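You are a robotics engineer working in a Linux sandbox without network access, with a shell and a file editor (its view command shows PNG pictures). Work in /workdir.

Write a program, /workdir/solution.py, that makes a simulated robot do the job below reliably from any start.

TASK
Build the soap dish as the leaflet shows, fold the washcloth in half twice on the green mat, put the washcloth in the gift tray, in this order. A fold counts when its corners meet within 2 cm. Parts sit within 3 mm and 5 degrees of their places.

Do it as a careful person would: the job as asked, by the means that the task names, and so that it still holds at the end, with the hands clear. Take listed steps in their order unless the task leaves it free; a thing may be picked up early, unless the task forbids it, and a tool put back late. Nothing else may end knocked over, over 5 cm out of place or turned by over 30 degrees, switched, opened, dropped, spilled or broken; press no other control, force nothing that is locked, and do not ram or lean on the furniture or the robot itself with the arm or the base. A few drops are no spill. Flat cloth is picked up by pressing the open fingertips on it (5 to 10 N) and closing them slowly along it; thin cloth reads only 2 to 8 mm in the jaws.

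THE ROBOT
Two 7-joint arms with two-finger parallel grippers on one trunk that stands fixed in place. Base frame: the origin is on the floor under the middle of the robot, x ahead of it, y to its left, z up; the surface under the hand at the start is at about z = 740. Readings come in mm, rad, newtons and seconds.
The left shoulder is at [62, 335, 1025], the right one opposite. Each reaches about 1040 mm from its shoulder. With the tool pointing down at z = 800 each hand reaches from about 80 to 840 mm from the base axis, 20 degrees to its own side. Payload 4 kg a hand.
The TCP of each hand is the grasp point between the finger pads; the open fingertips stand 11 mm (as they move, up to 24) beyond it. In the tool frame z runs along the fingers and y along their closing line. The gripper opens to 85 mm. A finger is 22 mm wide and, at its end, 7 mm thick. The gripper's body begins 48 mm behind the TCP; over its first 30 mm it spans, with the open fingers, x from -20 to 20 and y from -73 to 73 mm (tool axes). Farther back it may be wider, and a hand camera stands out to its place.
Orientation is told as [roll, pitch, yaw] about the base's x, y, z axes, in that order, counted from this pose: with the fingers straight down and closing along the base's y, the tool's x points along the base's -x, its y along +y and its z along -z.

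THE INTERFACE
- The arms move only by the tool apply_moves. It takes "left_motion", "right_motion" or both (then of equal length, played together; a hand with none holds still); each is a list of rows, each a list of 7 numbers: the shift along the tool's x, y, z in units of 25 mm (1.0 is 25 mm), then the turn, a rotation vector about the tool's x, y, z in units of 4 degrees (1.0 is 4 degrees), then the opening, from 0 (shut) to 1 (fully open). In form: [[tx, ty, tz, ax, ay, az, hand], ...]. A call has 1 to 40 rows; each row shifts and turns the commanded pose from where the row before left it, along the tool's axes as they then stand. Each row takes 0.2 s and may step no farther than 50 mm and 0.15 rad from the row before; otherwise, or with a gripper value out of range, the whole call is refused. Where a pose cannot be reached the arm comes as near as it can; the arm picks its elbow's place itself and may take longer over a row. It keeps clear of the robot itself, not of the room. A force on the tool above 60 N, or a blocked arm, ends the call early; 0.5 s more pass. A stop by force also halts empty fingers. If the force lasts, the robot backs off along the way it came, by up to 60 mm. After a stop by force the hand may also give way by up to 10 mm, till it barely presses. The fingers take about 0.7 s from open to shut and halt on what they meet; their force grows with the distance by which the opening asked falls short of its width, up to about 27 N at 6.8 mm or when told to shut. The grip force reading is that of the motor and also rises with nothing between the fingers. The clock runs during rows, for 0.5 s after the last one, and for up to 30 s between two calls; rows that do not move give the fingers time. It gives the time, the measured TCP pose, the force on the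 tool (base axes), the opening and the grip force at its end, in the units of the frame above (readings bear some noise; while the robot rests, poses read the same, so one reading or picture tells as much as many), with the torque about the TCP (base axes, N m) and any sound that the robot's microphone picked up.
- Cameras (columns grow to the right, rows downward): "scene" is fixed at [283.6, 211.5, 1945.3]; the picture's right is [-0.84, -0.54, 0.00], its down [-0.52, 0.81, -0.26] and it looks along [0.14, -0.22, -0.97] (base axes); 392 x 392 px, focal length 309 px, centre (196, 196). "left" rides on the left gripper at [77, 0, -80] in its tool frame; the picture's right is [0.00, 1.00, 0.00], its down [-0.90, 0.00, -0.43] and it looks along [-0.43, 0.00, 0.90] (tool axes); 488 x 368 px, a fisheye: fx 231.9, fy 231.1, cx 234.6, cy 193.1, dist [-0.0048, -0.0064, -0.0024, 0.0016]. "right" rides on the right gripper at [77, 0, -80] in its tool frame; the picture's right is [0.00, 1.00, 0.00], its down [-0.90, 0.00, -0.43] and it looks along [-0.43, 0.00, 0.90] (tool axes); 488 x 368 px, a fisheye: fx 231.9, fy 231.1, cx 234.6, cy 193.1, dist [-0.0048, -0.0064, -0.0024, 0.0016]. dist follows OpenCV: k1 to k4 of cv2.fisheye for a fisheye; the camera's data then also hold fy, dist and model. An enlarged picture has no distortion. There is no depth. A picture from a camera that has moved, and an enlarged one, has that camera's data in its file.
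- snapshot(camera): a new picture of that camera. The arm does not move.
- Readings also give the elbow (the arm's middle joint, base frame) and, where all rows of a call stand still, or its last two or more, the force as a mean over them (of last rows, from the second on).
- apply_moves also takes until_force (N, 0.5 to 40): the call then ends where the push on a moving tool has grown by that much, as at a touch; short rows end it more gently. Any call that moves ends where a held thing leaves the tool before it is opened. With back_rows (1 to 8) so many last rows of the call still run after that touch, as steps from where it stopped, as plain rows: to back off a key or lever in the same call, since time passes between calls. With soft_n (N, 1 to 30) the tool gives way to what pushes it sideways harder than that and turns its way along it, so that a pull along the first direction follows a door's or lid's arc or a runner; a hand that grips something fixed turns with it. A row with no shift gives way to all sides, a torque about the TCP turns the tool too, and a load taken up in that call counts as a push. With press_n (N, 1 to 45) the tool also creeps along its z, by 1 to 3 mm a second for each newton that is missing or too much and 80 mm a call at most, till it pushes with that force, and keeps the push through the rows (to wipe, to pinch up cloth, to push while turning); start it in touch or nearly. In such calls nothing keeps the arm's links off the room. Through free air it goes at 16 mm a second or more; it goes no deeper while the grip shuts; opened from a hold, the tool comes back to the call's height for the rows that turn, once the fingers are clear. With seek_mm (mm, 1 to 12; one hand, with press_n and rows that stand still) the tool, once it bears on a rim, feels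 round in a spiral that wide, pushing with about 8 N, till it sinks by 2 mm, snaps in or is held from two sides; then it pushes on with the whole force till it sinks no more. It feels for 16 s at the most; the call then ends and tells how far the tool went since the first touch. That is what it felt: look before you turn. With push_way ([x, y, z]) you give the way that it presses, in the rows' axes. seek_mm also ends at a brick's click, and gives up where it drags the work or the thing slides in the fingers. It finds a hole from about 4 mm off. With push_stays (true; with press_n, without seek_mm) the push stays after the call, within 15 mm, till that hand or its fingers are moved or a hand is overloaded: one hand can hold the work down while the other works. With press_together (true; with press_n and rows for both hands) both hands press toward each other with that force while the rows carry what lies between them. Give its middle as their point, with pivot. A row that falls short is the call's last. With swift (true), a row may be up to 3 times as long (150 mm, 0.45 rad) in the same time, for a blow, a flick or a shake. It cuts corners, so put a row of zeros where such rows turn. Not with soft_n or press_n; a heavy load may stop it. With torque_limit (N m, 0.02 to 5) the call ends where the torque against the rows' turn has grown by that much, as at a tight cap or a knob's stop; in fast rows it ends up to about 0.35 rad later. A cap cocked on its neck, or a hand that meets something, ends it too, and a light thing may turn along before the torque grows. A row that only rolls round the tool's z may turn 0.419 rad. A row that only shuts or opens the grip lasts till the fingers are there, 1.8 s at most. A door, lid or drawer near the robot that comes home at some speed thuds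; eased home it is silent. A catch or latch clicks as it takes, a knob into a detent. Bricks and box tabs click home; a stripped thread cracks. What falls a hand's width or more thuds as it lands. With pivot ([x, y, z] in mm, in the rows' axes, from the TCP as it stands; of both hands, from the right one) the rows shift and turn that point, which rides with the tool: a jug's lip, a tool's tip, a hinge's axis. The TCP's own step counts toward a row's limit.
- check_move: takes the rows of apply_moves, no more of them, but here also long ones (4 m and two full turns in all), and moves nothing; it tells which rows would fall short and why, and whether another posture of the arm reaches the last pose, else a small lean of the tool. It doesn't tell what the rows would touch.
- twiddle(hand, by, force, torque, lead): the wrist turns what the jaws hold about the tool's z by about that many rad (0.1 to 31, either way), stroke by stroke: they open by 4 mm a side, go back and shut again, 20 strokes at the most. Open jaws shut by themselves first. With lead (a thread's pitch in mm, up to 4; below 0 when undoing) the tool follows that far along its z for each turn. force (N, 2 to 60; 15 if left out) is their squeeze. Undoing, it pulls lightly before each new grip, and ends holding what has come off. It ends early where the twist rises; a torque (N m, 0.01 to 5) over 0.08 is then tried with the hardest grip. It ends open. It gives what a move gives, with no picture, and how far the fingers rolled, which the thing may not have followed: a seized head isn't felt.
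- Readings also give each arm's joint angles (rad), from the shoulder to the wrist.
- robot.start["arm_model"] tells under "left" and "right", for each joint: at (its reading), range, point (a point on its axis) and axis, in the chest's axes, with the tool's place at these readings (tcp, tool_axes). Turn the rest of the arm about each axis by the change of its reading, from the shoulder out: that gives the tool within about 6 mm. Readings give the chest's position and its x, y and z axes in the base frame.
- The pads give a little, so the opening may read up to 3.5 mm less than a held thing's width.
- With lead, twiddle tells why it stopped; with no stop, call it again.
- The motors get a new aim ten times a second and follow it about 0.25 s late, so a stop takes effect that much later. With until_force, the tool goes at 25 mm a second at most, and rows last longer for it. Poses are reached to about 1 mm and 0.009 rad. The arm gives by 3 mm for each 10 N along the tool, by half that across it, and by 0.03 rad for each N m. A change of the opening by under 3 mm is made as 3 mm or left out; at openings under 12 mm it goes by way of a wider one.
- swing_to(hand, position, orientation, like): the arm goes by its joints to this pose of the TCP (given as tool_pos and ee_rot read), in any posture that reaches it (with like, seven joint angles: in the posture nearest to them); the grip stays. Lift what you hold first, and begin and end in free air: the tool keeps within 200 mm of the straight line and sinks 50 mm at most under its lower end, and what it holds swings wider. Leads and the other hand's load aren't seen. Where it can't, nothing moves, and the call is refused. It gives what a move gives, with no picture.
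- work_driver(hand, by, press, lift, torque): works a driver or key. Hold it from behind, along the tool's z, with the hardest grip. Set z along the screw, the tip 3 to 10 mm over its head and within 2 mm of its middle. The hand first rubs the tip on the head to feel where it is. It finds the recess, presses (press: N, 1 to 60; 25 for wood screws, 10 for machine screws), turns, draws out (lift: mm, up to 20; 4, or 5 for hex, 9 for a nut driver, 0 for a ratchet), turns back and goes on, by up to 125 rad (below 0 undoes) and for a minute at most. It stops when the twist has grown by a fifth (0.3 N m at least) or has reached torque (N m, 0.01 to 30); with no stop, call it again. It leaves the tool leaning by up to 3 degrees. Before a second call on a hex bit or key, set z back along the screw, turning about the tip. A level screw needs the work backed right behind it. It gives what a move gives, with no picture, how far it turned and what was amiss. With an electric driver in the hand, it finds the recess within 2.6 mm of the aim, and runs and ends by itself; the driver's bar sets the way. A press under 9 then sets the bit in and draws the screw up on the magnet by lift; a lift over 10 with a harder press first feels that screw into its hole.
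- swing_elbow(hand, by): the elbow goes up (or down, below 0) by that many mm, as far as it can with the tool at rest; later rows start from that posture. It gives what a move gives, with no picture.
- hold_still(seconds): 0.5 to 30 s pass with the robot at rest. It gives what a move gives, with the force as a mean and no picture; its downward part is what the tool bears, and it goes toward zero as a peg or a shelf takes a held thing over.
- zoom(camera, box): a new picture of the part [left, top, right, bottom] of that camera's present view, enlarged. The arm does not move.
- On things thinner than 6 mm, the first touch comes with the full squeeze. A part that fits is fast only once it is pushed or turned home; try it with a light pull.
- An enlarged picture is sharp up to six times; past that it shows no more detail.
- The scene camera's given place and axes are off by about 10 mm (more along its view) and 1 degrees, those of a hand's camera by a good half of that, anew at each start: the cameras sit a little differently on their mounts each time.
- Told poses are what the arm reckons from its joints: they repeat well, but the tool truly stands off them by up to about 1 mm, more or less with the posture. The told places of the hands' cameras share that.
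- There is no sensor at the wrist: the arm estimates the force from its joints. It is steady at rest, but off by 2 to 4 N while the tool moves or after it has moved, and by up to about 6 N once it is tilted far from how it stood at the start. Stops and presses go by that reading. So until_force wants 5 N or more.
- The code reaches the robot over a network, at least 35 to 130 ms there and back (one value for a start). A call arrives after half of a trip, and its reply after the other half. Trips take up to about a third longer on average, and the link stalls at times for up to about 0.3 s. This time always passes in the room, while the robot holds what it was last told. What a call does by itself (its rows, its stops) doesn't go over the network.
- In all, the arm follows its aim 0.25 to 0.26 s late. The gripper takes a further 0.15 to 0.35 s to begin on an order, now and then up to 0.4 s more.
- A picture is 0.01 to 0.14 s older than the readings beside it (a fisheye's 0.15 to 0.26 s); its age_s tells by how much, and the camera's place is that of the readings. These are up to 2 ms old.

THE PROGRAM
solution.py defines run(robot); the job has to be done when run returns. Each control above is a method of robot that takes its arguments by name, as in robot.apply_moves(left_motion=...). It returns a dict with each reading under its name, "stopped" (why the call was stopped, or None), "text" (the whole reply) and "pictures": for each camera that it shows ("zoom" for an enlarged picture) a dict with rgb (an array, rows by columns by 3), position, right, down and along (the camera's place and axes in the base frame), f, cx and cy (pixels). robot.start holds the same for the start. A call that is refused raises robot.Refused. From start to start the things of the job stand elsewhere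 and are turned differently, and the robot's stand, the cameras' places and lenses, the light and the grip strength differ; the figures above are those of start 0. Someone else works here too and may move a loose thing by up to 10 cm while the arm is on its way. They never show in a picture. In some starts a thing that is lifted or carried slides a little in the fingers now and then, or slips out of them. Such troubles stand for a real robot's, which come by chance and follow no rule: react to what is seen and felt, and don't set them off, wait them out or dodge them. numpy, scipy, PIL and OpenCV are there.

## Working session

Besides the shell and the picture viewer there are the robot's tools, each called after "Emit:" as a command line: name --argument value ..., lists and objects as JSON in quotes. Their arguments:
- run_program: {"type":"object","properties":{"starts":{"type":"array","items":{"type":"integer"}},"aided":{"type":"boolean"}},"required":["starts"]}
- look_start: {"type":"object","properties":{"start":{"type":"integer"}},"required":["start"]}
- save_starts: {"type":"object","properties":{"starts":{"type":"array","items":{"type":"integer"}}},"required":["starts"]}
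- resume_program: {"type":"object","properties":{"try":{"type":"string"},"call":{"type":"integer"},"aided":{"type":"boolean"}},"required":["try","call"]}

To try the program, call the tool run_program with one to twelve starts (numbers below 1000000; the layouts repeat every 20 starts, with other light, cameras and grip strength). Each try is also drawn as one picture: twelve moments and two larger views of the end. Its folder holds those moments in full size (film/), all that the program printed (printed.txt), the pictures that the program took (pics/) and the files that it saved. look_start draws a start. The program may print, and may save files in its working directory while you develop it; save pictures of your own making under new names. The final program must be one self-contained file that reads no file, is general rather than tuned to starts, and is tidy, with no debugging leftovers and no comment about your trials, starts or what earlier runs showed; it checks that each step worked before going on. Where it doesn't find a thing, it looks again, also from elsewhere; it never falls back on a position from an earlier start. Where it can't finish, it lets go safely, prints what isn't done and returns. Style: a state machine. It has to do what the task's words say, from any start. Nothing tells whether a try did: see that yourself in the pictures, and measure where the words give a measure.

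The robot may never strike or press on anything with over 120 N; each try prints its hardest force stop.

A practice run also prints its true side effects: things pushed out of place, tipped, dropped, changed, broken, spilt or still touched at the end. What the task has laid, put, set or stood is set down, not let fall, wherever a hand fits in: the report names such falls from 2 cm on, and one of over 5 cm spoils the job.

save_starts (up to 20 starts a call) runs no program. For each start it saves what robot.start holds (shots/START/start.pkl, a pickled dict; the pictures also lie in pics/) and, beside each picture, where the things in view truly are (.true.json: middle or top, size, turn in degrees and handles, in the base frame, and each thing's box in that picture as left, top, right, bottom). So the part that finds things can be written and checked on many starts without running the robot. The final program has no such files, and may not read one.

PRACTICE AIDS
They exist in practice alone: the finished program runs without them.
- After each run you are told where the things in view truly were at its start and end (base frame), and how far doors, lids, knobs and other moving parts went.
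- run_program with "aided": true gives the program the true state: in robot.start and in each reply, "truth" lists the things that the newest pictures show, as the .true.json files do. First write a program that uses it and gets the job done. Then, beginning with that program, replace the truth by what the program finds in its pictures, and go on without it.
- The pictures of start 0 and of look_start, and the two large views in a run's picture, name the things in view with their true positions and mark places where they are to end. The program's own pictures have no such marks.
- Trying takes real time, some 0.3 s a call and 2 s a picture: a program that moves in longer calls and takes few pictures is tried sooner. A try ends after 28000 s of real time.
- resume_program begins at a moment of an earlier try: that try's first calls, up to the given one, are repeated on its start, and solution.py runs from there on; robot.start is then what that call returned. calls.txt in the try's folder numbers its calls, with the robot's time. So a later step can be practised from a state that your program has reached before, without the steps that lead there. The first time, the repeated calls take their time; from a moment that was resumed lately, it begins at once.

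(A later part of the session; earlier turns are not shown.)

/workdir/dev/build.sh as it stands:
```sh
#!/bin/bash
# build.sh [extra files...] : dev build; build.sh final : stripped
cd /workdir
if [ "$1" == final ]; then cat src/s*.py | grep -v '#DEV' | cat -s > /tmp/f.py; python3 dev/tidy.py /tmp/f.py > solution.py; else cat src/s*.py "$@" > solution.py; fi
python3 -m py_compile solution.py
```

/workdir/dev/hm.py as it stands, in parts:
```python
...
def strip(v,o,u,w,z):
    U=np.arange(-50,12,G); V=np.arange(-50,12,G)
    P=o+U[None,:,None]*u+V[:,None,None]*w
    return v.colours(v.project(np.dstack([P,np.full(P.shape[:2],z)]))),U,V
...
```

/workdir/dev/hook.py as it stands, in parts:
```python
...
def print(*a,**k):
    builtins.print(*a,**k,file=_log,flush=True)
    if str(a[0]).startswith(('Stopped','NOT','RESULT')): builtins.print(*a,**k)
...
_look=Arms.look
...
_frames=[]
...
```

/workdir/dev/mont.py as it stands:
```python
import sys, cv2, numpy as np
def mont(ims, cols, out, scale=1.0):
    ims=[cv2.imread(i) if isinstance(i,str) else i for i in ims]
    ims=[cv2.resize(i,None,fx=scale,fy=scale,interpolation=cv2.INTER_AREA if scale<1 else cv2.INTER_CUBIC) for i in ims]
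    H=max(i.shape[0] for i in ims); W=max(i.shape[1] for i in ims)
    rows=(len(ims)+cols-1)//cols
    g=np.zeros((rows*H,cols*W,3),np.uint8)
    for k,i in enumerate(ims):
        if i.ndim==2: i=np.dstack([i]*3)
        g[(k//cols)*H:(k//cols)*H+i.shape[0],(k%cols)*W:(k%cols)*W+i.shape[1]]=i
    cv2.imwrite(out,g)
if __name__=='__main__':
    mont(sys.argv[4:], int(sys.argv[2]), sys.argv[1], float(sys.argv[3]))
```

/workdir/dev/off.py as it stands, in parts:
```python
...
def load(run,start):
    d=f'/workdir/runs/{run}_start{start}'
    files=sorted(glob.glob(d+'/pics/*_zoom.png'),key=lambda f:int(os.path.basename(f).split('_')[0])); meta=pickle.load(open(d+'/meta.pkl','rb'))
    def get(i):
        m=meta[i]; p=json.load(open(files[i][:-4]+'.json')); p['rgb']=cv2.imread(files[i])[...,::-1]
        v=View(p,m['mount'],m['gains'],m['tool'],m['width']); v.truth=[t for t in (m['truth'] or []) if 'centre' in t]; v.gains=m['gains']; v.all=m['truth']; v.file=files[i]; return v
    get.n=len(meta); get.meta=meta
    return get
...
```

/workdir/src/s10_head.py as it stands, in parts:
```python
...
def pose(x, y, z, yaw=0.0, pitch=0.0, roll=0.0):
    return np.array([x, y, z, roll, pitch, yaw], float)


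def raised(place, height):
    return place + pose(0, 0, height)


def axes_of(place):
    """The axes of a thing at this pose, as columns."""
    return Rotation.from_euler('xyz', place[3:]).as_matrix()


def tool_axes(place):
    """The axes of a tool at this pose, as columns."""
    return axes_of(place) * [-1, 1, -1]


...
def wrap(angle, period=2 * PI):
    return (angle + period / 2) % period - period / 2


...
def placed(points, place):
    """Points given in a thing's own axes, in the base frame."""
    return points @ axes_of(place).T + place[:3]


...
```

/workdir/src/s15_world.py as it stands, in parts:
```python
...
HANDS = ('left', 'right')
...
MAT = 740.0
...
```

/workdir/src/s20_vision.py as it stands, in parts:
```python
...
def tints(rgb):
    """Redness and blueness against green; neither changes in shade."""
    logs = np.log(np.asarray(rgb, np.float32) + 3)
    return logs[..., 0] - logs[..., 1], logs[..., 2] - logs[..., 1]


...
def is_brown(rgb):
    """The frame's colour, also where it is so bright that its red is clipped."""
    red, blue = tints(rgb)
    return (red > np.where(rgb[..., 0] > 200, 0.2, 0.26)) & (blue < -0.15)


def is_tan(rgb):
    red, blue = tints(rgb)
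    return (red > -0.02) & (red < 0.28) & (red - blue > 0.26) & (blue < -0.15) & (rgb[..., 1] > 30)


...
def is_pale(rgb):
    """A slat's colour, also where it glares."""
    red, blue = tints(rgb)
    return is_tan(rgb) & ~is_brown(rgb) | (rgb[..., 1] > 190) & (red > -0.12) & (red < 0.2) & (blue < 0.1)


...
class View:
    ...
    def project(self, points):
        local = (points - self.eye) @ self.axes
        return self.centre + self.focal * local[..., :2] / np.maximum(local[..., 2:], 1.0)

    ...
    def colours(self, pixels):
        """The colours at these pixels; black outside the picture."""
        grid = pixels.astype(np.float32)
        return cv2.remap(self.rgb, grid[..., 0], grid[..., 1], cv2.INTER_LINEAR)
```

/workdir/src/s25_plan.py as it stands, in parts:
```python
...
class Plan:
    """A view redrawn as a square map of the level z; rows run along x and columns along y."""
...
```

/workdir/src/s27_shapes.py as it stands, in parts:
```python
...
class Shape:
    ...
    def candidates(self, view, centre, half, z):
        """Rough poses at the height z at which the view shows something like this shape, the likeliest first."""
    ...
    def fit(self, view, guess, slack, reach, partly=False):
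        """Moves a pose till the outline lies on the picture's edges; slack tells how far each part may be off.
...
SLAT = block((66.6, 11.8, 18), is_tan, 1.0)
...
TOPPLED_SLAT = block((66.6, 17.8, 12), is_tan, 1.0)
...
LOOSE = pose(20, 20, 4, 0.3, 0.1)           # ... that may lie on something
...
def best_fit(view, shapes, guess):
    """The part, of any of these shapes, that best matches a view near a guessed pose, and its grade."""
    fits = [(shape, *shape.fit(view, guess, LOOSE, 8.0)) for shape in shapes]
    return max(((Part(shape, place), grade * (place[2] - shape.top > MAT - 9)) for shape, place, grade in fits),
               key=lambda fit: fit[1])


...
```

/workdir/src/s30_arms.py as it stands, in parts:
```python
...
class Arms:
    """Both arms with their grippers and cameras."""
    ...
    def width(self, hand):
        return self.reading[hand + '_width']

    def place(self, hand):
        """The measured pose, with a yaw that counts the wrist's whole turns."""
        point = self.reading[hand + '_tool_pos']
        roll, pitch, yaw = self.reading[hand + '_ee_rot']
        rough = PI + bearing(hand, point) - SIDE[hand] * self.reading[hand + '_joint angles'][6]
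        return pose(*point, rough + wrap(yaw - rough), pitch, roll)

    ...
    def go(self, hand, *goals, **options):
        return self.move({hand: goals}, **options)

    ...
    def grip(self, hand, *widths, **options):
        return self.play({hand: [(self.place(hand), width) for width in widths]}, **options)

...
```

View /workdir/v/a.png

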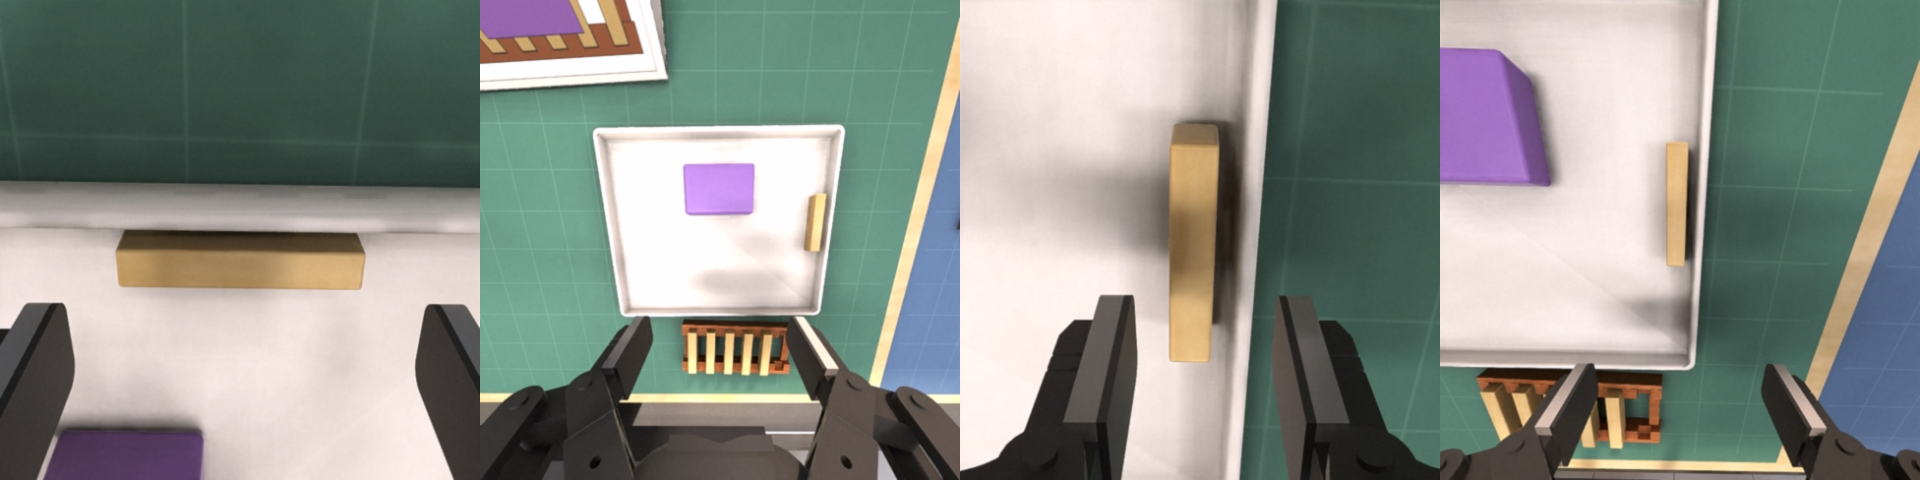

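```bash
cd /workdir; grep -A9 'close.*(1.6, 67.0, 75' runs/*/log.txt | grep -v '\[view' | grep -v 051_start118 | cut -c1-150 | head -50; cat > /tmp/a.py <<'E'
import sys; sys.path.insert(0,'/workdir/dev')
from off import *
g=load('051',118)
v=g(39); P=pose(595,-479,754,0.01)
px=v.project(placed(np.array([[0,0,9],[0,6,0],[0,6,-6],[0,-12,12],[0,12,-9]]),P)); c=v.colours(px[None])[0]; print(c,tints(c))
print(SLAT.fit(v,P,LOOSE,8.0))
v0=g(38)
for gs in SLAT.candidates(v0,v0.eye,230,MAT+12): print(gs,best_fit(v0,[SLAT,TOPPLED_SLAT],gs)[0].place,best_fit(v0,[SLAT,TOPPLED_SLAT],gs)[1])
E
python3 /tmp/a.py
```

```text
runs/017_start2/log.txt:    close 0.74 [ 517.7  -369.41  749.17    0.     -0.03    1.57] 6.0 (1.6, 67.0, 75.0, 7.0, 0.0, 0.0, 0.0)
runs/017_start2/log.txt-pick_part 408.5
runs/017_start2/log.txt-    close 0.65 [ 516.82 -369.83  749.94    0.     -0.      1.59] 6.0 (1.6, 67.0, 77.0, 6.0, 0.0, 0.0, -0.5)
runs/017_start2/log.txt-grab_lump 410.8
runs/017_start2/log.txt-    patch [ 518. -370.] 1.57 65 18
runs/017_start2/log.txt-    patch [ 539. -363.] 1.53 67 13
runs/017_start2/log.txt-    lump [ 517.88 -369.72  760.      0.      0.      1.57] 18 (1.6, 67.0, 85.0, 7.0, 0.0, 0.0, 0.0) 748.0
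runs/017_start2/log.txt-    take 0.4 66.8
--
--
--
[[165.02 135.49  90.5 ]
 [165.28 135.6   90.89]
 [160.94 130.09  86.43]
 [ 66.51  53.54  37.27]
 [165.51 135.67  91.14]] (array([0.19, 0.19, 0.21, 0.21, 0.19], dtype=float32), array([-0.39, -0.39, -0.4 , -0.34, -0.39], dtype=float32))
(array([ 594.49, -467.3 ,  736.45,    0.  ,   -0.03,   -0.02]), np.float64(0.25))
[ 595.03 -476.34  752.      0.      0.      0.  ] [ 595.38 -481.23  750.35    0.     -0.05    0.03] 1.0
[ 415.03 -348.34  752.      0.      0.      0.  ] [ 418.56 -349.69  768.48    0.     -0.33   -0.05] 0.9539322250639386
[ 411.03 -428.34  752.      0.      0.      0.  ] [ 396.3  -432.81  741.68    0.     -0.14    0.02] 0.876390788873689
[ 415.03 -374.34  752.      0.      0.      0.  ] [ 410.85 -375.3   758.79    0.     -0.25   -0.02] 0.9456131962706191
[ 415.03 -322.34  752.      0.      0.      0.  ] [ 415.47 -322.94  762.97    0.     -0.28   -0.04] 0.908307210031348
[ 413.03 -402.34  752.      0.      0.      0.  ] [ 399.51 -403.87  744.73    0.     -0.17   -0.  ] 0.9655172413793103
[ 767.03 -264.34  752.      0.      0.      0.35] [ 771.53 -261.15  749.6     0.     -0.1     0.32] 0.2037350686396862
```

```bash
cd /workdir; cat > /tmp/a.py <<'E'
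import sys; sys.path.insert(0,'/workdir/dev')
from off import *
g=load('051',118)
ims=[]
for i in (40,44):
    v=g(i); plan=Plan(v,[595,-479],60,760,0.5)
    im=plan.rgb[...,::-1].clip(0,255).astype(np.uint8)
    ims+= [im, np.dstack([is_tan(plan.rgb)*255,is_pale(plan.rgb)*255,is_brown(plan.rgb)*255]).astype(np.uint8)]
    r,b=tints(plan.rgb); print(r[60:190:10,120],b[60:190:10,120],plan.rgb[60:190:10,120,0])
cv2.imwrite('/workdir/v/a.png',np.hstack(ims))
E
python3 /tmp/a.py
```

```text
[0.17 0.18 0.19 0.18 0.18 0.18 0.19 0.19 0.18 0.18 0.18 0.19 0.2 ] [-0.31 -0.32 -0.33 -0.31 -0.3  -0.31 -0.32 -0.32 -0.32 -0.32 -0.33 -0.35 -0.36] [257.85 251.58 245.05 245.24 244.28 242.05 242.03 246.06 254.02 258.97 258.94 256.35 256.35]
[0.18 0.18 0.19 0.18 0.18 0.18 0.19 0.19 0.18 0.18 0.19 0.19 0.2 ] [-0.32 -0.32 -0.31 -0.31 -0.31 -0.32 -0.34 -0.32 -0.31 -0.32 -0.34 -0.34 -0.37] [233.16 228.28 221.99 220.63 220.2  218.7  216.04 221.03 228.1  233.94 234.76 234.4  232.15]
```

View /workdir/v/a.png

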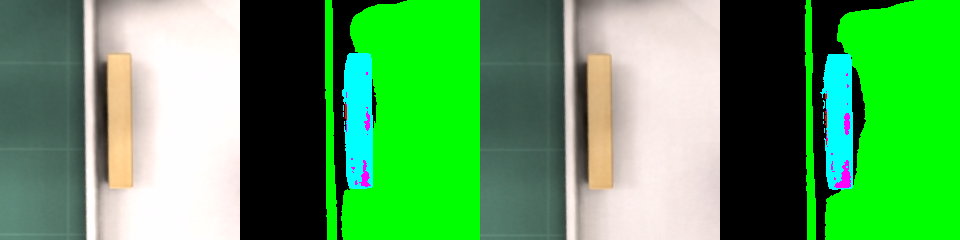

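```bash
cd /workdir; grep -E 'seated|short by|held|slipped|soap' runs/051_start112/log.txt | cut -c1-130; cat > /tmp/a.py <<'E'
import sys; sys.path.insert(0,'/workdir/dev')
from off import *
g=load('051',112)
last=None
for l in open('/workdir/runs/051_start112/log.txt'):
    if '[view' in l: last=int(l.split()[1][:-1])
    if l.startswith('    seated?') or l.startswith('    soap'):
        T=[t for t in g.meta[last]['truth'] if 'centre' in t]; fr=[t for t in T if 'frame' in t['name']][0]; f=pose(*fr['centre'][:2],MAT,math.radians(fr['yaw']))
        o=[]
        for t in T:
            if t['name']=='wooden slat' or 'soap bar' in t['name']:
                q=(np.array(t['centre'])-f[:3])@axes_of(f)
                if abs(q[1])<20: o.append((round(q[0],1),round(q[1],1),round(q[2]),t['tilt'],round(wrap(t['yaw']-fr['yaw']-90,180))))
        print(last,l.strip()[:12],[tuple(float(x) for x in y) for y in sorted(o)])
E
python3 /tmp/a.py
```

```text
    held [ 0.3  0.5 -0. ] 0.99
    short by [ 0.7 -0.1  0.2]
    seated? -65 [ 0.6  0.2 -0. ] -0.002 0.89
    held [ 0.6 -0.3 -0. ] 0.98
    short by [-0.  -0.1  0.2]
    seated? -39 [-0.3 -0.3  0. ] 0.008 0.81
    held [0.7 1.3 0. ] 0.98
    short by [0.6 0.3 0.3]
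    seated? -13 [ 0.5 -0.3 -0. ] -0.0 0.77
    held [ 0.1  0.1 -0. ] 0.98
    short by [ 0.7  0.1 -0.1]
    seated? 13 [ 0.4 -0.4 -0. ] -0.001 0.72
    held [-0.6  0.6 -0. ] 0.93
    short by [-0.2  0.   0.5]
    seated? 39 [-0.  -0.1 -0. ] 0.002 0.68
    held [ 0.4  0.2 -0. ] 0.93
    short by [-0.3  0.5  0.5]
    seated? 65 [ 0.2 -0.1 -0. ] 0.004 0.78
inspect_soap 185.5
    soap [0. 0. 0. 0. 0. 0.] 0.0
set_soap 196.6
    held [-0.5 -1.1 -0. ] 0.72
    slipped? [-1.1 -1.  -1.6] -0.0 1.00
    short by [ 0.3 -0.4  0.8]
inspect_soap 209.6
    soap [-0.27  1.49  0.18  0.    0.    0.  ] 1.0
inspect_soap 368.5
    soap [-0.57  1.42  0.18  0.    0.   -0.  ] 1.0
14 seated? -65  [(-64.3, 0.7, 19.0, 0.0, 0.0)]
19 seated? -39  [(-65.4, -0.2, 19.0, 0.0, 0.0), (-39.2, 0.1, 19.0, 0.0, 0.0)]
24 seated? -13  [(-65.3, 0.8, 19.0, 0.0, 0.0), (-39.2, 0.1, 19.0, 0.0, 0.0), (-11.9, 1.3, 19.0, 0.0, 0.0)]
29 seated? 13 [ [(-64.2, 1.7, 19.0, 0.0, 0.0), (-39.2, 0.1, 19.0, 0.0, 0.0), (-12.9, 1.4, 19.0, 0.0, 0.0), (13.1, 0.6, 19.0, 0.0, 0.0)]
34 seated? 39 [ [(-64.3, 0.7, 19.0, 0.0, 0.0), (-39.3, -0.9, 19.0, 0.0, 0.0), (-13.0, 0.4, 19.0, 0.0, 0.0), (11.0, -0.2, 20.0, 28.0, 0.0), (39.1, -1.1, 19.0, 0.0, 0.0)]
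39 seated? 65 [ [(-65.3, 0.8, 19.0, 0.0, 0.0), (-39.2, 0.1, 19.0, 0.0, 0.0), (-12.9, 1.4, 19.0, 0.0, 0.0), (11.1, 0.8, 20.0, 28.0, 0.0), (39.2, -0.1, 19.0, 0.0, 0.0), (65.4, 0.2, 19.0, 0.0, 0.0)]
40 soap [0. 0.  [(-65.3, 0.8, 19.0, 0.0, 0.0), (-39.2, 0.1, 19.0, 0.0, 0.0), (-12.9, 1.4, 19.0, 0.0, 0.0), (11.1, 0.8, 20.0, 28.0, 0.0), (39.2, -0.1, 19.0, 0.0, 0.0), (65.4, 0.2, 19.0, 0.0, 0.0)]
46 soap [-0.27  [(-65.4, -0.2, 19.0, 0.0, 0.0), (-39.3, -0.9, 19.0, 0.0, 0.0), (-13.0, 0.4, 19.0, 0.0, 0.0), (-1.1, -0.9, 42.0, 3.0, -90.0), (11.0, -0.2, 20.0, 27.0, 0.0), (39.1, -1.1, 19.0, 0.0, 0.0), (65.3, -0.8, 19.0, 0.0, 0.0)]
66 soap [-0.57  [(-65.4, -0.2, 19.0, 0.0, 0.0), (-39.3, -0.9, 19.0, 0.0, 0.0), (-13.0, 0.4, 19.0, 0.0, 0.0), (-1.1, -0.9, 42.0, 3.0, -90.0), (11.0, -0.2, 20.0, 27.0, 0.0), (39.1, -1.1, 19.0, 0.0, 0.0), (65.3, -0.8, 19.0, 0.0, 0.0)]
```

```bash
cd /workdir; cat > dev/tilt.py <<'E'
import sys; sys.path.insert(0,'/workdir/dev')
from off import *
n=0
for d in sorted(glob.glob('/workdir/runs/'+(sys.argv[1] if len(sys.argv)>1 else '0')+'*_start*')):
    if not os.path.exists(d+'/meta.pkl'): continue
    try: meta=pickle.load(open(d+'/meta.pkl','rb'))
    except Exception: continue
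    seen=set(); cnt=0
    for i,m in enumerate(meta):
        T=[t for t in (m['truth'] or []) if 'centre' in t]; fr=[t for t in T if 'frame' in t['name']]
        if not fr: continue
        fr=fr[0]; f=pose(*fr['centre'][:2],MAT,math.radians(fr['yaw'])); c=0
        for t in T:
            if t['name']=='wooden slat':
                q=(np.array(t['centre'])-f[:3])@axes_of(f)
                if abs(q[1])<10 and abs(q[0])<75 and q[2]<24:
                    c+=1
                    if t['tilt']>1 and round(q[0]/26-.5) not in seen: seen.add(round(q[0]/26-.5)); print(os.path.basename(d),i,q.round(1),t['tilt'])
        cnt=max(cnt,c)
    n+=cnt
print(n,'slats')
E
python3 dev/tilt.py; grep -n -A22 'seated? 13' runs/051_start112/log.txt | cut -c1-120; ls runs/051_start112; grep -n -B2 -A22 ' 14[0-9]\.' runs/051_start112/calls.txt | cut -c1-200 | head -40
```

```text
014_start6 56 [65.9  4.3 23. ] 7
016_start2 37 [41.2  1.1 20. ] 42
016_start2 56 [12.5  3.7 23. ] 174
016_start2 79 [-54.5  -2.3  22. ] 52
016_start5 28 [12.7 -4.9 23. ] 6
016_start7 23 [-41.3   0.8  20. ] 48
016_start7 42 [-13.4   4.8  23. ] 7
016_start7 79 [53.7  7.8 19. ] 128
016_start8 23 [36.2  0.2 20. ] 39
016_start8 38 [-54.6  -3.3  22. ] 50
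016_start9 27 [37.4  1.  20. ] 52
016_start9 34 [12.3 -2.5 22. ] 6
016_start9 79 [-65.8  -0.2  19. ] 180
017_start2 24 [-34.8  -9.6  18. ] 121
017_start2 34 [-65.3  -0.3  19. ] 3
017_start2 58 [15.  -0.3 20. ] 49
017_start2 113 [65.6 -0.1 19. ] 180
017_start5 111 [-65.    1.3  19. ] 180
017_start7 24 [-24.1   2.7  22. ] 46
017_start7 59 [55.   2.5 22. ] 53
017_start7 75 [38.6  0.5 19. ] 180
017_start9 44 [-14.6  -0.   20. ] 46
051_start104 40 [-37.   -0.4  20. ] 20
051_start112 34 [11.  -0.2 20. ] 28
051_start117 19 [67.3  0.1 20. ] 20
214 slats
90:    seated? 13 [ 0.4 -0.4 -0. ] -0.001 0.72
91-find_parts 136.3
92-      [view 30]
93-    tray [0.6 0.2] grade 1.00 3
94-pick_part 139.0
95-      [view 31]
96-    close 0.71 [ 664.46 -222.8   751.32    0.      0.04    1.66] 9.0 (0, 12, 22, 7, 0, 0, 0)
97-    take 0.0 11.9
98-set_slat 150.0
99-      [view 32]
100-    held [-0.6  0.6 -0. ] 0.93
101-      [view 33]
102-    frame [-0.1 -0.1 -0. ] grade 0.96
103-    correction [  0.38  -1.31 -26.49  -0.    -0.     0.  ]
104-    short by [-0.2  0.   0.5]
105-inspect_dish 159.4
106-      [view 34]
107-    frame [ 0.3 -0.1 -0. ] grade 1.00
108-    seated? 39 [-0.  -0.1 -0. ] 0.002 0.68
109-find_parts 161.1
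110-      [view 35]
111-    tray [-0.4 -0.2] grade 1.00 2
112-pick_part 163.8
c0.png
c1.png
c2.png
c3.png
c4.png
c5.png
calls.txt
film
film.png
log.txt
meta.pkl
pics
printed.txt
solution.py
91-91 139.0 s apply_moves
92-92 139.1 s zoom
93:93 143.6 s apply_moves
94:94 143.6 s zoom
95:95 144.6 s apply_moves
96:96 147.1 s apply_moves
97:97 148.4 s apply_moves
98-98 150.0 s apply_moves
99-99 153.7 s apply_moves
100-100 153.8 s zoom
101-101 153.8 s zoom
102-102 154.8 s apply_moves
103-103 156.8 s apply_moves
104-104 158.4 s apply_moves
105-105 159.4 s apply_moves
106-106 161.1 s apply_moves
107-107 161.2 s zoom
108-108 163.8 s apply_moves
109-109 163.8 s zoom
110-110 168.3 s apply_moves
111-111 168.4 s zoom
112-112 169.4 s apply_moves
113-113 171.7 s apply_moves
114-114 172.9 s apply_moves
115-115 174.4 s apply_moves
116-116 178.4 s apply_moves
117-117 178.4 s zoom
118-118 178.5 s zoom
119-119 179.5 s apply_moves
```

```bash
cd /workdir; cat > dev/tl.py <<'E'
import sys; sys.path.insert(0,'/workdir/dev')
from off import *
run,st,a,b=sys.argv[1],*map(int,sys.argv[2:5])
g=load(run,st); last=-1
for l in open(f'/workdir/runs/{run}_start{st}/log.txt'):
    if '[view' in l:
        last=int(l.split()[1][:-1])
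        if not a<=last<=b: continue
        T=[t for t in g.meta[last]['truth'] if 'centre' in t]; fr=[t for t in T if 'frame' in t['name']]
        if not fr: continue
        fr=fr[0]; f=pose(*fr['centre'][:2],MAT,math.radians(fr['yaw'])); o=[]
        for t in T:
            if t['name']=='wooden slat' or 'soap bar' in t['name']:
                q=(np.array(t['centre'])-f[:3])@axes_of(f)
                if abs(q[1])<20 and abs(q[0])<90: o.append((round(q[0]),round(q[1]),round(q[2]),t['tilt']))
        print('  v',last,fr['centre'][:2],fr['yaw'],sorted(o))
    elif a<=last<=b: print(l.rstrip()[:110])
E
python3 dev/tl.py 051 104 34 48; echo; python3 dev/tl.py 051 117 13 24;  python3 dev/tl.py 051 117 44 48 | grep ' v '; python3 dev/tl.py 051 112 32 34
```

```text
  v 34 [507.0, -88.0] -89.0 [(-40, 0, 19, 0), (-13, 0, 19, 0), (12, 0, 19, 0), (38, -1, 19, 0), (64, 0, 19, 0)]
    frame [ 0.  -0.8  0. ] grade 1.00
    seated? 39 [ 0.5 -0.8 -0. ] 0.002 0.98
find_parts 149.8
  v 35 [507.0, -88.0] -89.0 [(-40, 0, 19, 0), (-13, 0, 19, 0), (12, 0, 19, 0), (38, -1, 19, 0), (64, 0, 19, 0)]
    tray [-0.  0.] grade 0.98 2
pick_part 152.4
  v 36 [507.0, -88.0] -89.0 [(-40, 0, 19, 0), (-13, 0, 19, 0), (12, 0, 19, 0), (38, -1, 19, 0), (64, 0, 19, 0)]
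    close 0.99 [ 628.54 -111.82  752.11    0.     -0.      0.01] 9.0 (1.6, 67.0, 77.0, 6.0, 0.0, 0.0, -0.5)
pick_part 157.3
  v 37 [507.0, -88.0] -89.0 [(-40, 0, 19, 0), (-13, 0, 19, 0), (12, 0, 19, 0), (38, -1, 19, 0), (64, 0, 19, 0)]
    close 1.00 [ 628.74 -108.94  752.97    0.     -0.02    0.  ] 9.0 (0, 12, 22, 7, 0, 0, 0)
    take -0.3 12.2
set_slat 168.0
  v 38 [507.0, -88.0] -89.0 [(-65, 0, 45, 0), (-40, 0, 19, 0), (-13, 0, 19, 0), (12, 0, 19, 0), (38, -1, 19, 0), (64, 0, 19, 0)]
    held [-0.3  0.6  0. ] 0.88
  v 39 [507.0, -88.0] -89.0 [(-65, 0, 44, 0), (-40, 0, 19, 0), (-13, 0, 19, 0), (12, 0, 19, 0), (38, -1, 19, 0), (64, 0, 19, 0)]
    frame [-0.1 -0.1  0. ] grade 1.00
    correction [  0.35  -0.12 -25.92  -0.    -0.     0.  ]
    short by [ 0.2 -0.1  0.3]
inspect_dish 176.0
  v 40 [507.0, -87.0] -89.0 [(-65, 1, 19, 0), (-37, 0, 20, 20), (-12, 0, 19, 0), (13, 0, 19, 0), (39, -1, 19, 0), (65, 0, 19, 0)]
    frame [-0.1 -0.   0. ] grade 1.00
    seated? 65 [-0.7 -0.4 -0.1] -0.004 0.95
inspect_soap 177.8
  v 41 [507.0, -87.0] -89.0 [(-65, 1, 19, 0), (-37, 0, 20, 20), (-12, 0, 19, 0), (13, 0, 19, 0), (39, -1, 19, 0), (65, 0, 19, 0)]
    soap [0. 0. 0. 0. 0. 0.] 0.0
find_parts 177.8
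  v 42 [507.0, -87.0] -89.0 [(-65, 1, 19, 0), (-37, 0, 20, 20), (-12, 0, 19, 0), (13, 0, 19, 0), (39, -1, 19, 0), (65, 0, 19, 0)]
    tray [0.3 0.5] grade 0.99 2
pick_part 180.6
  v 43 [507.0, -87.0] -89.0 [(-65, 1, 19, 0), (-37, 0, 20, 20), (-12, 0, 19, 0), (13, 0, 19, 0), (39, -1, 19, 0), (65, 0, 19, 0)]
    close 1.00 [ 721.54 -205.09  755.12    0.     -0.02    1.57] 12.5 (0, 52, 66, 16, 0, 0, 0)
    take -0.4 51.8
set_soap 191.8
  v 44 [507.0, -87.0] -89.0 [(-65, 1, 19, 0), (-37, 0, 20, 20), (-12, 0, 19, 0), (1, 1, 53, 0), (13, 0, 19, 0), (39, -1, 19, 0), (65, 0, 19, 0)]
    held [-0.3  0.3 -0. ] 0.86
  v 45 [507.0, -87.0] -89.0 [(-65, 1, 19, 0), (-37, 0, 20, 20), (-12, 0, 19, 0), (1, 1, 53, 0), (13, 0, 19, 0), (39, -1, 19, 0), (65, 0, 19, 0)]
    frame [-0.4  0.   0. ] grade 0.98
    short by [-0.2  0.4  0.5]
inspect_dish 200.2
  v 46 [507.0, -88.0] -89.0 [(-66, 1, 19, 0), (-39, 0, 19, 0), (-13, 0, 19, 0), (-2, 0, 40, 0), (12, 0, 19, 0), (38, -1, 19, 0), (64, 0, 19, 0)]
    frame [0.  0.1 0.1] grade 1.00
inspect_soap 204.2
  v 47 [507.0, -88.0] -89.0 [(-66, 1, 19, 0), (-39, 0, 19, 0), (-13, 0, 19, 0), (-2, 0, 40, 0), (12, 0, 19, 0), (38, -1, 19, 0), (64, 0, 19, 0)]
    soap [ 0.36  1.23 -0.27  0.    0.    0.  ] 0.9641483516483517
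plan_work 204.2
    work [582.   200.22]
find_cloth 204.2
  v 48 [507.0, -88.0] -89.0 [(-66, 1, 19, 0), (-39, 0, 19, 0), (-13, 0, 19, 0), (-2, 0, 40, 0), (12, 0, 19, 0), (38, -1, 19, 0), (64, 0, 19, 0)]
    cloth 0 None [640. 353.] area 0.373 [233.  78. 137. 255.] 48.0
    TRUE open 0.37 sides [126, 100, 223, 93]
open_out 207.6
    edge 0.57 0 -0.7 [ -14. -181.]
find_cloth 218.3

  v 13 [482.0, -249.0] -85.0 [(65, 0, 45, 0)]
    frame [-0.1 -0.1 -0. ] grade 0.97
    correction [ -0.57   0.1  -25.35   0.01   0.     0.  ]
    short by [-0.3  0.  -0.3]
inspect_dish 57.2
  v 14 [482.0, -250.0] -85.0 [(64, -1, 19, 0)]
    frame [ 0.2 -0.1 -0.2] grade 1.00
    seated? -65 [ 0.2  0.2 -0. ] 0.002 0.90
find_parts 59.0
  v 15 [482.0, -250.0] -85.0 [(64, -1, 19, 0)]
    tray [ 0.2 -0. ] grade 1.00 6
pick_part 61.5
  v 16 [482.0, -250.0] -85.0 [(64, -1, 19, 0)]
    close 1.00 [ 637.34 -355.2   752.01    0.     -0.     -0.04] 9.0 (0, 12, 22, 7, 0, 0, 0)
    take 0.0 12.1
set_slat 70.0
  v 17 [482.0, -250.0] -85.0 [(38, 0, 44, 0), (64, -1, 19, 0)]
    held [ 0.3 -0.2 -0. ] 1.00
  v 18 [482.0, -250.0] -85.0 [(38, 0, 44, 0), (64, -1, 19, 0)]
    frame [-0.2  0.1 -0. ] grade 0.97
    correction [ -0.04   0.28 -25.04   0.    -0.     0.  ]
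    short by [ 0.8 -0.1  0.1]
inspect_dish 77.7
  v 19 [482.0, -249.0] -85.0 [(39, 1, 19, 0), (67, 0, 20, 20)]
    frame [ 0.6  0.1 -0.1] grade 0.75
    seated? -39 [ 0.   0.1 -0. ] -0.007 0.98
find_parts 79.4
  v 20 [482.0, -249.0] -85.0 [(39, 1, 19, 0), (67, 0, 20, 20)]
    tray [ 0.2 -0.2] grade 1.00 5
pick_part 82.0
  v 21 [482.0, -249.0] -85.0 [(39, 1, 19, 0), (67, 0, 20, 20)]
    close 1.00 [ 642.34 -241.33  753.28    0.     -0.03   -0.04] 9.0 (0, 12, 22, 7, 0, 0, 0)
    take -0.7 12.1
set_slat 90.9
  v 22 [482.0, -249.0] -85.0 [(13, 1, 45, 0), (39, 1, 19, 0), (67, 0, 20, 20)]
    held [ 0.3 -0.1 -0. ] 0.98
  v 23 [482.0, -249.0] -85.0 [(13, 1, 45, 0), (39, 1, 19, 0), (67, 0, 20, 20)]
    frame [-0.1 -0.  -0. ] grade 0.97
    correction [ -0.24  -0.16 -26.7   -0.    -0.    -0.  ]
    short by [0.4 0.3 0.4]
inspect_dish 98.6
  v 24 [483.0, -250.0] -85.0 [(13, 0, 19, 0), (39, 0, 19, 0), (64, -1, 19, 0)]
    frame [ 0.1 -0.5 -0.1] grade 1.00
    seated? -13 [-0.1 -0.1 -0. ] -0.006 0.97
find_parts 100.1
  v 44 [483.0, -251.0] -85.0 [(-64, -1, 19, 0), (-38, -1, 19, 0), (-12, 0, 19, 0), (1, 0, 53, 0), (13, 0, 19, 0), (39, 0, 19, 0), (65, 0, 19, 0)]
  v 45 [483.0, -251.0] -85.0 [(-64, -1, 19, 0), (-38, -1, 19, 0), (-12, 0, 19, 0), (0, 0, 40, 0), (13, 0, 19, 0), (39, 0, 19, 0), (65, 0, 19, 0)]
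  v 46 [483.0, -251.0] -85.0 [(-64, -1, 19, 0), (-38, -1, 19, 0), (-12, 0, 19, 0), (0, 0, 40, 0), (13, 0, 19, 0), (39, 0, 19, 0), (65, 0, 19, 0)]
  v 47 [483.0, -251.0] -85.0 [(-64, -1, 19, 0), (-38, -1, 19, 0), (-12, 0, 19, 0), (0, 0, 40, 0), (13, 0, 19, 0), (39, 0, 19, 0), (65, 0, 19, 0)]
  v 48 [483.0, -251.0] -85.0 [(-64, -1, 19, 0), (-38, -1, 19, 0), (-12, 0, 19, 0), (0, 0, 40, 0), (13, 0, 19, 0), (39, 0, 19, 0), (65, 0, 19, 0)]
  v 32 [420.0, -292.0] -84.0 [(-64, 2, 19, 0), (-39, 0, 19, 0), (-13, 1, 19, 0), (13, 1, 19, 0), (38, 0, 45, 1)]
    held [-0.6  0.6 -0. ] 0.93
  v 33 [420.0, -292.0] -84.0 [(-64, 2, 19, 0), (-39, 0, 19, 0), (-13, 1, 19, 0), (13, 1, 19, 0), (38, 0, 45, 1)]
    frame [-0.1 -0.1 -0. ] grade 0.96
    correction [  0.38  -1.31 -26.49  -0.    -0.     0.  ]
    short by [-0.2  0.   0.5]
inspect_dish 159.4
  v 34 [421.0, -292.0] -84.0 [(-64, 1, 19, 0), (-39, -1, 19, 0), (-13, 0, 19, 0), (11, 0, 20, 28), (39, -1, 19, 0)]
    frame [ 0.3 -0.1 -0. ] grade 1.00
    seated? 39 [-0.  -0.1 -0. ] 0.002 0.68
find_parts 161.1
```

```bash
cd /workdir; cat > dev/e7.py <<'E'

def _slats(a,tag):
    r=a.robot.snapshot(camera='right'); T=[t for t in r.get('truth') or [] if 'centre' in t]
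    fr=[t for t in T if 'frame' in t['name']]
    o=[]
    if fr:
        fr=fr[0]; f=pose(*fr['centre'][:2],MAT,math.radians(fr['yaw']))
        for t in T:
            if t['name']=='wooden slat':
                q=(np.array(t['centre'])-f[:3])@axes_of(f)
                if abs(q[1])<20 and abs(q[0])<90: o.append((round(q[0]),round(q[1]),round(q[2]),t['tilt']))
    builtins.print(tag,a.width('right'),a.place('right').round(2),a.reading['right_contact_force'],sorted(o))
    p=a.place('right'); tip=p[:3]+tool_axes(p)[:,2]*24
    v=_look(a,'right',tip,40); _frames.append(cv2.resize(v.rgb[...,::-1].clip(0,255).astype(np.uint8),(380,380),interpolation=cv2.INTER_AREA)); cv2.imwrite('snap.png',np.hstack(_frames))
def run(robot):
    a=Arms(robot); a.asked['right']=0
    _slats(a,'down')
    a.grip('right',a.width('right')+4); builtins.print(a.reading['text'][:900]); _slats(a,'open')
    for k in range(3):
        a.go('right',raised(a.place('right'),4)); _slats(a,'up')
E
bash dev/build.sh dev/hook.py dev/e7.py
```

```text
(no output)
```

Emit:
resume_program --try "051_start112" --call 103 --aided true

```text
start 112: the program ran to its end; ended at 162 s after 17 calls; force stops 0; side effects: none; picture: runs/052_start112/film.png
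truly, at the start (base frame, mm): soap dish frame middle [420.0, -295.0, 748.0], turned -84.0 degrees; wooden slat middle [740.0, -215.0, 754.0], turned 95.0 degrees; wooden slat middle [702.0, -218.0, 754.0], turned 95.0 degrees; wooden slat middle [664.0, -221.0, 754.0], turned 95.0 degrees; wooden slat middle [626.0, -225.0, 754.0], turned 95.0 degrees; wooden slat middle [588.0, -228.0, 754.0], turned 95.0 degrees; wooden slat middle [551.0, -231.0, 754.0], turned 95.0 degrees; violet soap bar middle [653.0, -316.0, 757.0], turned -175.0 degrees; washcloth middle [608.0, 115.0, 761.0], its own corners [[644.0, 52.0, 743.0], [566.0, 126.0, 743.0], [558.0, 240.0, 747.0], [733.0, 107.0, 745.0]], 40% lying open; green mat top [734.0, -180.0, 740.0], turned 90.0 degrees; gift tray top [649.0, -269.0, 745.0], turned -175.0 degrees; gift tray middle [649.0, -269.0, 752.0], turned -175.0 degrees
truly, at the end (base frame, mm): soap dish frame middle [421.0, -292.0, 748.0], turned -84.0 degrees; wooden slat middle [416.0, -253.0, 759.0], turned 6.0 degrees; wooden slat middle [420.0, -279.0, 759.0], turned 6.0 degrees; wooden slat middle [424.0, -331.0, 759.0], turned 6.0 degrees; wooden slat middle [626.0, -225.0, 754.0], turned 95.0 degrees; wooden slat middle [422.0, -305.0, 759.0], turned 6.0 degrees; wooden slat middle [415.0, -228.0, 759.0], turned 6.0 degrees; violet soap bar middle [653.0, -316.0, 757.0], turned -175.0 degrees; washcloth middle [608.0, 115.0, 761.0], its own corners [[644.0, 52.0, 743.0], [566.0, 126.0, 743.0], [558.0, 240.0, 747.0], [733.0, 107.0, 745.0]], 40% lying open; green mat top [734.0, -180.0, 740.0], turned 90.0 degrees; gift tray top [649.0, -269.0, 745.0], turned -175.0 degrees; gift tray middle [649.0, -269.0, 752.0], turned -175.0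 degrees
down 11.9 [ 424.6  -331.3   785.4     0.      0.      3.24] [-0.7, 0.4, 5.5] [(-64, 1, 19, 0), (-39, -1, 19, 0), (-13, 0, 19, 0), (13, 0, 19, 0), (39, -1, 19, 1)]
t: 159.7
left_tool_pos: [329.1, 399.8, 1000.4]
left_ee_rot: [0.0, -0.002, -3.136]
left_contact_force: [-0.1, 0.9, 1.9]
left_mean force: [-0.08, 0.81, 1.92]
left_torque: [-0.08, 0.05, -0.02]
left_width: 85.3
left_gripper_force: 0.0
left_joint angles: [0.03, -0.021, 0.283, 2.037, 0.007, 1.126, 0.244]
left_elbow: [52.8, 336.1, 1446.0]
right_tool_pos: [424.5, -331.4, 783.1]
right_ee_rot: [0.0, 0.0, -3.044]
right_contact_force: [1.2, -0.9, 2.0]
right_mean force: [0.39, -0.46, 3.46]
right_torque: [0.04, 0.26, 0.06]
right_width: 15.9
right_gripper_force: 0.1
right_joint angles: [-0.042, 0.581, -0.047, 2.121, 0.059, 0.442, 0.049]
right_elbow: [290.1, -344.9, 1376.9]
right joints allow a turn about the tool's z of: [4.363, -4.189]
chest position: [0.0, 0.1, 1024.8]
chest axes: [[1.0, 0.0, 0.0], [0.0, 1.0, 0.0], [0.0, 0.0, 1.0]]
open 15.9 [ 424.5  -331.4   783.1     0.      0.      3.24] [1.2, -0.9, 2.0] [(-64, 1, 19, 0), (-39, -1, 19, 0), (-13, 0, 19, 0), (13, 0, 19, 0), (39, -1, 19, 0)]
up 15.9 [ 424.3  -331.3   787.6     0.      0.      3.24] [0.2, 0.5, -0.1] [(-64, 1, 19, 0), (-39, -1, 19, 0), (-13, 0, 19, 0), (13, 0, 19, 0), (39, -1, 19, 0)]
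up 15.9 [ 424.7  -331.2   792.1     0.      0.      3.24] [1.2, -1.2, 0.5] [(-64, 1, 19, 0), (-39, -1, 19, 0), (-13, 0, 19, 0), (13, 0, 19, 0), (39, -1, 19, 0)]
up 15.9 [ 424.3  -331.5   795.2     0.      0.      3.24] [1.1, -1.0, -0.6] [(-64, 1, 19, 0), (-39, -1, 19, 0), (-13, 0, 19, 0), (13, 0, 19, 0), (39, -1, 19, 0)]
```

View /workdir/runs/052_start112/snap.png

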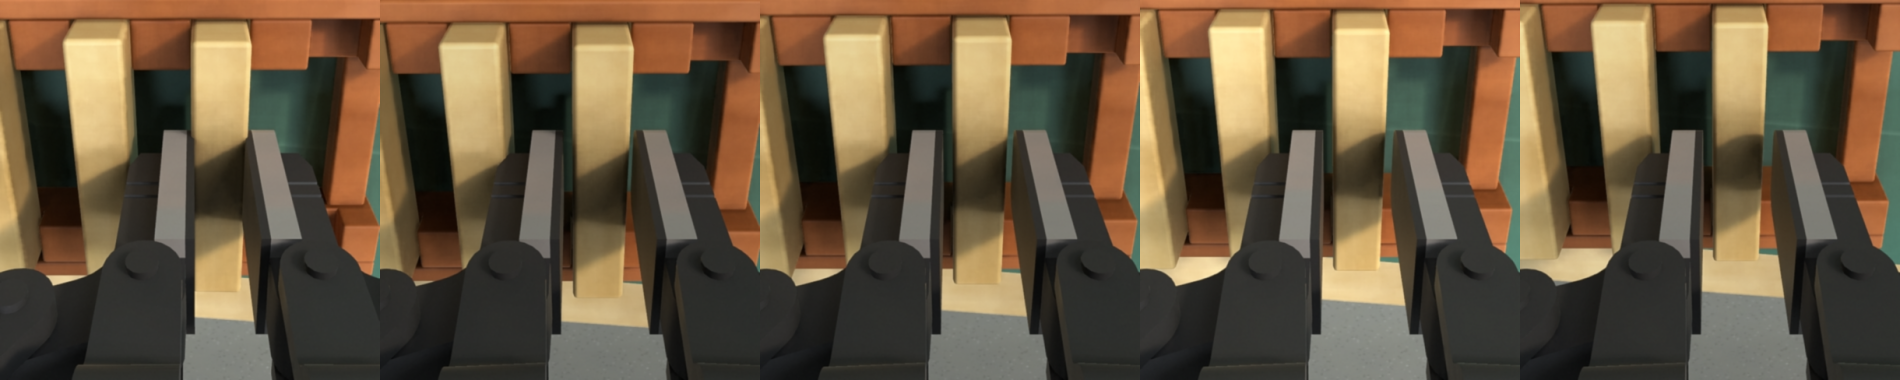

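```bash
cd /workdir; python3 - <<'E'
s=open('dev/e7.py').read()
s=s[:s.index('def run(robot)')]+'''def run(robot):
    a=Arms.__new__(Arms); a.robot=robot; a.reading=robot.start; a.asked={'left':85,'right':0}; a.strained=set()
    a.mount={h:np.zeros(6) for h in HANDS}; a.gains={h:np.ones(3,np.float32) for h in HANDS}
    a.grip('right',a.width('right')+4); builtins.print(a.place('right'),a.width('right'))
    a.go('right',raised(a.place('right'),30),step=15)
    a.lens={h:robot.snapshot(camera=h)['pictures'][h] for h in HANDS}
    _slats(a,'up')
'''
open('dev/e7.py','w').write(s)
E
bash dev/build.sh dev/hook.py dev/e7.py
```

```text
(no output)
```

Emit:
resume_program --try "051_start112" --call 103 --aided true

```text
start 112: the program ran to its end; ended at 160 s after 6 calls; force stops 0; side effects: none; picture: runs/053_start112/film.png
truly, at the start (base frame, mm): soap dish frame middle [420.0, -295.0, 748.0], turned -84.0 degrees; wooden slat middle [740.0, -215.0, 754.0], turned 95.0 degrees; wooden slat middle [702.0, -218.0, 754.0], turned 95.0 degrees; wooden slat middle [664.0, -221.0, 754.0], turned 95.0 degrees; wooden slat middle [626.0, -225.0, 754.0], turned 95.0 degrees; wooden slat middle [588.0, -228.0, 754.0], turned 95.0 degrees; wooden slat middle [551.0, -231.0, 754.0], turned 95.0 degrees; violet soap bar middle [653.0, -316.0, 757.0], turned -175.0 degrees; washcloth middle [608.0, 115.0, 761.0], its own corners [[644.0, 52.0, 743.0], [566.0, 126.0, 743.0], [558.0, 240.0, 747.0], [733.0, 107.0, 745.0]], 40% lying open; green mat top [734.0, -180.0, 740.0], turned 90.0 degrees; gift tray top [649.0, -269.0, 745.0], turned -175.0 degrees; gift tray middle [649.0, -269.0, 752.0], turned -175.0 degrees
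truly, at the end (base frame, mm): soap dish frame middle [421.0, -292.0, 748.0], turned -84.0 degrees; wooden slat middle [416.0, -253.0, 759.0], turned 6.0 degrees; wooden slat middle [420.0, -279.0, 759.0], turned 6.0 degrees; wooden slat middle [424.0, -331.0, 759.0], turned 6.0 degrees; wooden slat middle [626.0, -225.0, 754.0], turned 95.0 degrees; wooden slat middle [422.0, -303.0, 760.0], turned 6.0 degrees; wooden slat middle [415.0, -228.0, 759.0], turned 6.0 degrees; violet soap bar middle [653.0, -316.0, 757.0], turned -175.0 degrees; washcloth middle [608.0, 115.0, 761.0], its own corners [[644.0, 52.0, 743.0], [566.0, 126.0, 743.0], [558.0, 240.0, 747.0], [733.0, 107.0, 745.0]], 40% lying open; green mat top [734.0, -180.0, 740.0], turned 90.0 degrees; gift tray top [649.0, -269.0, 745.0], turned -175.0 degrees; gift tray middle [649.0, -269.0, 752.0], turned -175.0 degrees
[ 424.6  -331.4   783.1     0.      0.      3.24] 15.9
up 15.9 [ 424.2  -331.2   813.7     0.      0.      3.24] [0.8, -1.0, 0.1] [(-64, 1, 19, 0), (-39, -1, 19, 0), (-13, 0, 19, 0), (11, 0, 20, 28), (39, -1, 19, 0)]
```

```bash
cd /workdir; python3 - <<'E'
s=open('dev/e7.py').read()
s=s[:s.index('def run(robot)')]+'''def run(robot):
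    a=Arms.__new__(Arms); a.robot=robot; a.reading=robot.start; a.asked={'left':85,'right':0}; a.strained=set()
    a.mount={h:np.zeros(6) for h in HANDS}; a.gains={h:np.ones(3,np.float32) for h in HANDS}
    a.grip('right',a.width('right')+4); builtins.print(a.place('right'),a.width('right'))
    a.go('right',raised(a.place('right'),15),step=7.5)
    a.lens={h:robot.snapshot(camera=h)['pictures'][h] for h in HANDS}
    _slats(a,'up')
'''
open('dev/e7.py','w').write(s)
E
bash dev/build.sh dev/hook.py dev/e7.py
```

```text
(no output)
```

Emit:
resume_program --try "051_start112" --call 103 --aided true

```text
start 112: the program ran to its end; ended at 160 s after 6 calls; force stops 0; side effects: none; picture: runs/054_start112/film.png
truly, at the start (base frame, mm): soap dish frame middle [420.0, -295.0, 748.0], turned -84.0 degrees; wooden slat middle [740.0, -215.0, 754.0], turned 95.0 degrees; wooden slat middle [702.0, -218.0, 754.0], turned 95.0 degrees; wooden slat middle [664.0, -221.0, 754.0], turned 95.0 degrees; wooden slat middle [626.0, -225.0, 754.0], turned 95.0 degrees; wooden slat middle [588.0, -228.0, 754.0], turned 95.0 degrees; wooden slat middle [551.0, -231.0, 754.0], turned 95.0 degrees; violet soap bar middle [653.0, -316.0, 757.0], turned -175.0 degrees; washcloth middle [608.0, 115.0, 761.0], its own corners [[644.0, 52.0, 743.0], [566.0, 126.0, 743.0], [558.0, 240.0, 747.0], [733.0, 107.0, 745.0]], 40% lying open; green mat top [734.0, -180.0, 740.0], turned 90.0 degrees; gift tray top [649.0, -269.0, 745.0], turned -175.0 degrees; gift tray middle [649.0, -269.0, 752.0], turned -175.0 degrees
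truly, at the end (base frame, mm): soap dish frame middle [421.0, -292.0, 748.0], turned -84.0 degrees; wooden slat middle [416.0, -253.0, 759.0], turned 6.0 degrees; wooden slat middle [420.0, -279.0, 759.0], turned 6.0 degrees; wooden slat middle [424.0, -331.0, 759.0], turned 6.0 degrees; wooden slat middle [626.0, -225.0, 754.0], turned 95.0 degrees; wooden slat middle [422.0, -303.0, 760.0], turned 6.0 degrees; wooden slat middle [415.0, -228.0, 759.0], turned 6.0 degrees; violet soap bar middle [653.0, -316.0, 757.0], turned -175.0 degrees; washcloth middle [608.0, 115.0, 761.0], its own corners [[644.0, 52.0, 743.0], [566.0, 126.0, 743.0], [558.0, 240.0, 747.0], [733.0, 107.0, 745.0]], 40% lying open; green mat top [734.0, -180.0, 740.0], turned 90.0 degrees; gift tray top [649.0, -269.0, 745.0], turned -175.0 degrees; gift tray middle [649.0, -269.0, 752.0], turned -175.0 degrees
[ 424.6  -331.4   783.1     0.      0.      3.24] 15.9
up 15.9 [ 424.4  -331.2   798.7     0.      0.      3.24] [1.2, -0.7, 0.1] [(-64, 1, 19, 0), (-39, -1, 19, 0), (-13, 0, 19, 0), (11, 0, 20, 28), (39, -1, 19, 0)]
```

```bash
cd /workdir; python3 - <<'E'
s=open('dev/e7.py').read()
s=s[:s.index('def run(robot)')]+'''def run(robot):
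    a=Arms.__new__(Arms); a.robot=robot; a.reading=robot.start; a.asked={'left':85,'right':0}; a.strained=set()
    a.mount={h:np.zeros(6) for h in HANDS}; a.gains={h:np.ones(3,np.float32) for h in HANDS}
    builtins.print(a.place('right'),a.width('right'),a.reading['right_contact_force'],a.reading['t'])
    a.grip('right',a.width('right')+4); builtins.print(a.place('right'),a.width('right'),a.reading['t'])
    a.lens={h:robot.snapshot(camera=h)['pictures'][h] for h in HANDS}
    _slats(a,'open')
    a.go('right',raised(a.place('right'),15),step=3)
    _slats(a,'up')
'''
open('dev/e7.py','w').write(s)
E
bash dev/build.sh dev/hook.py dev/e7.py
```

```text
(no output)
```

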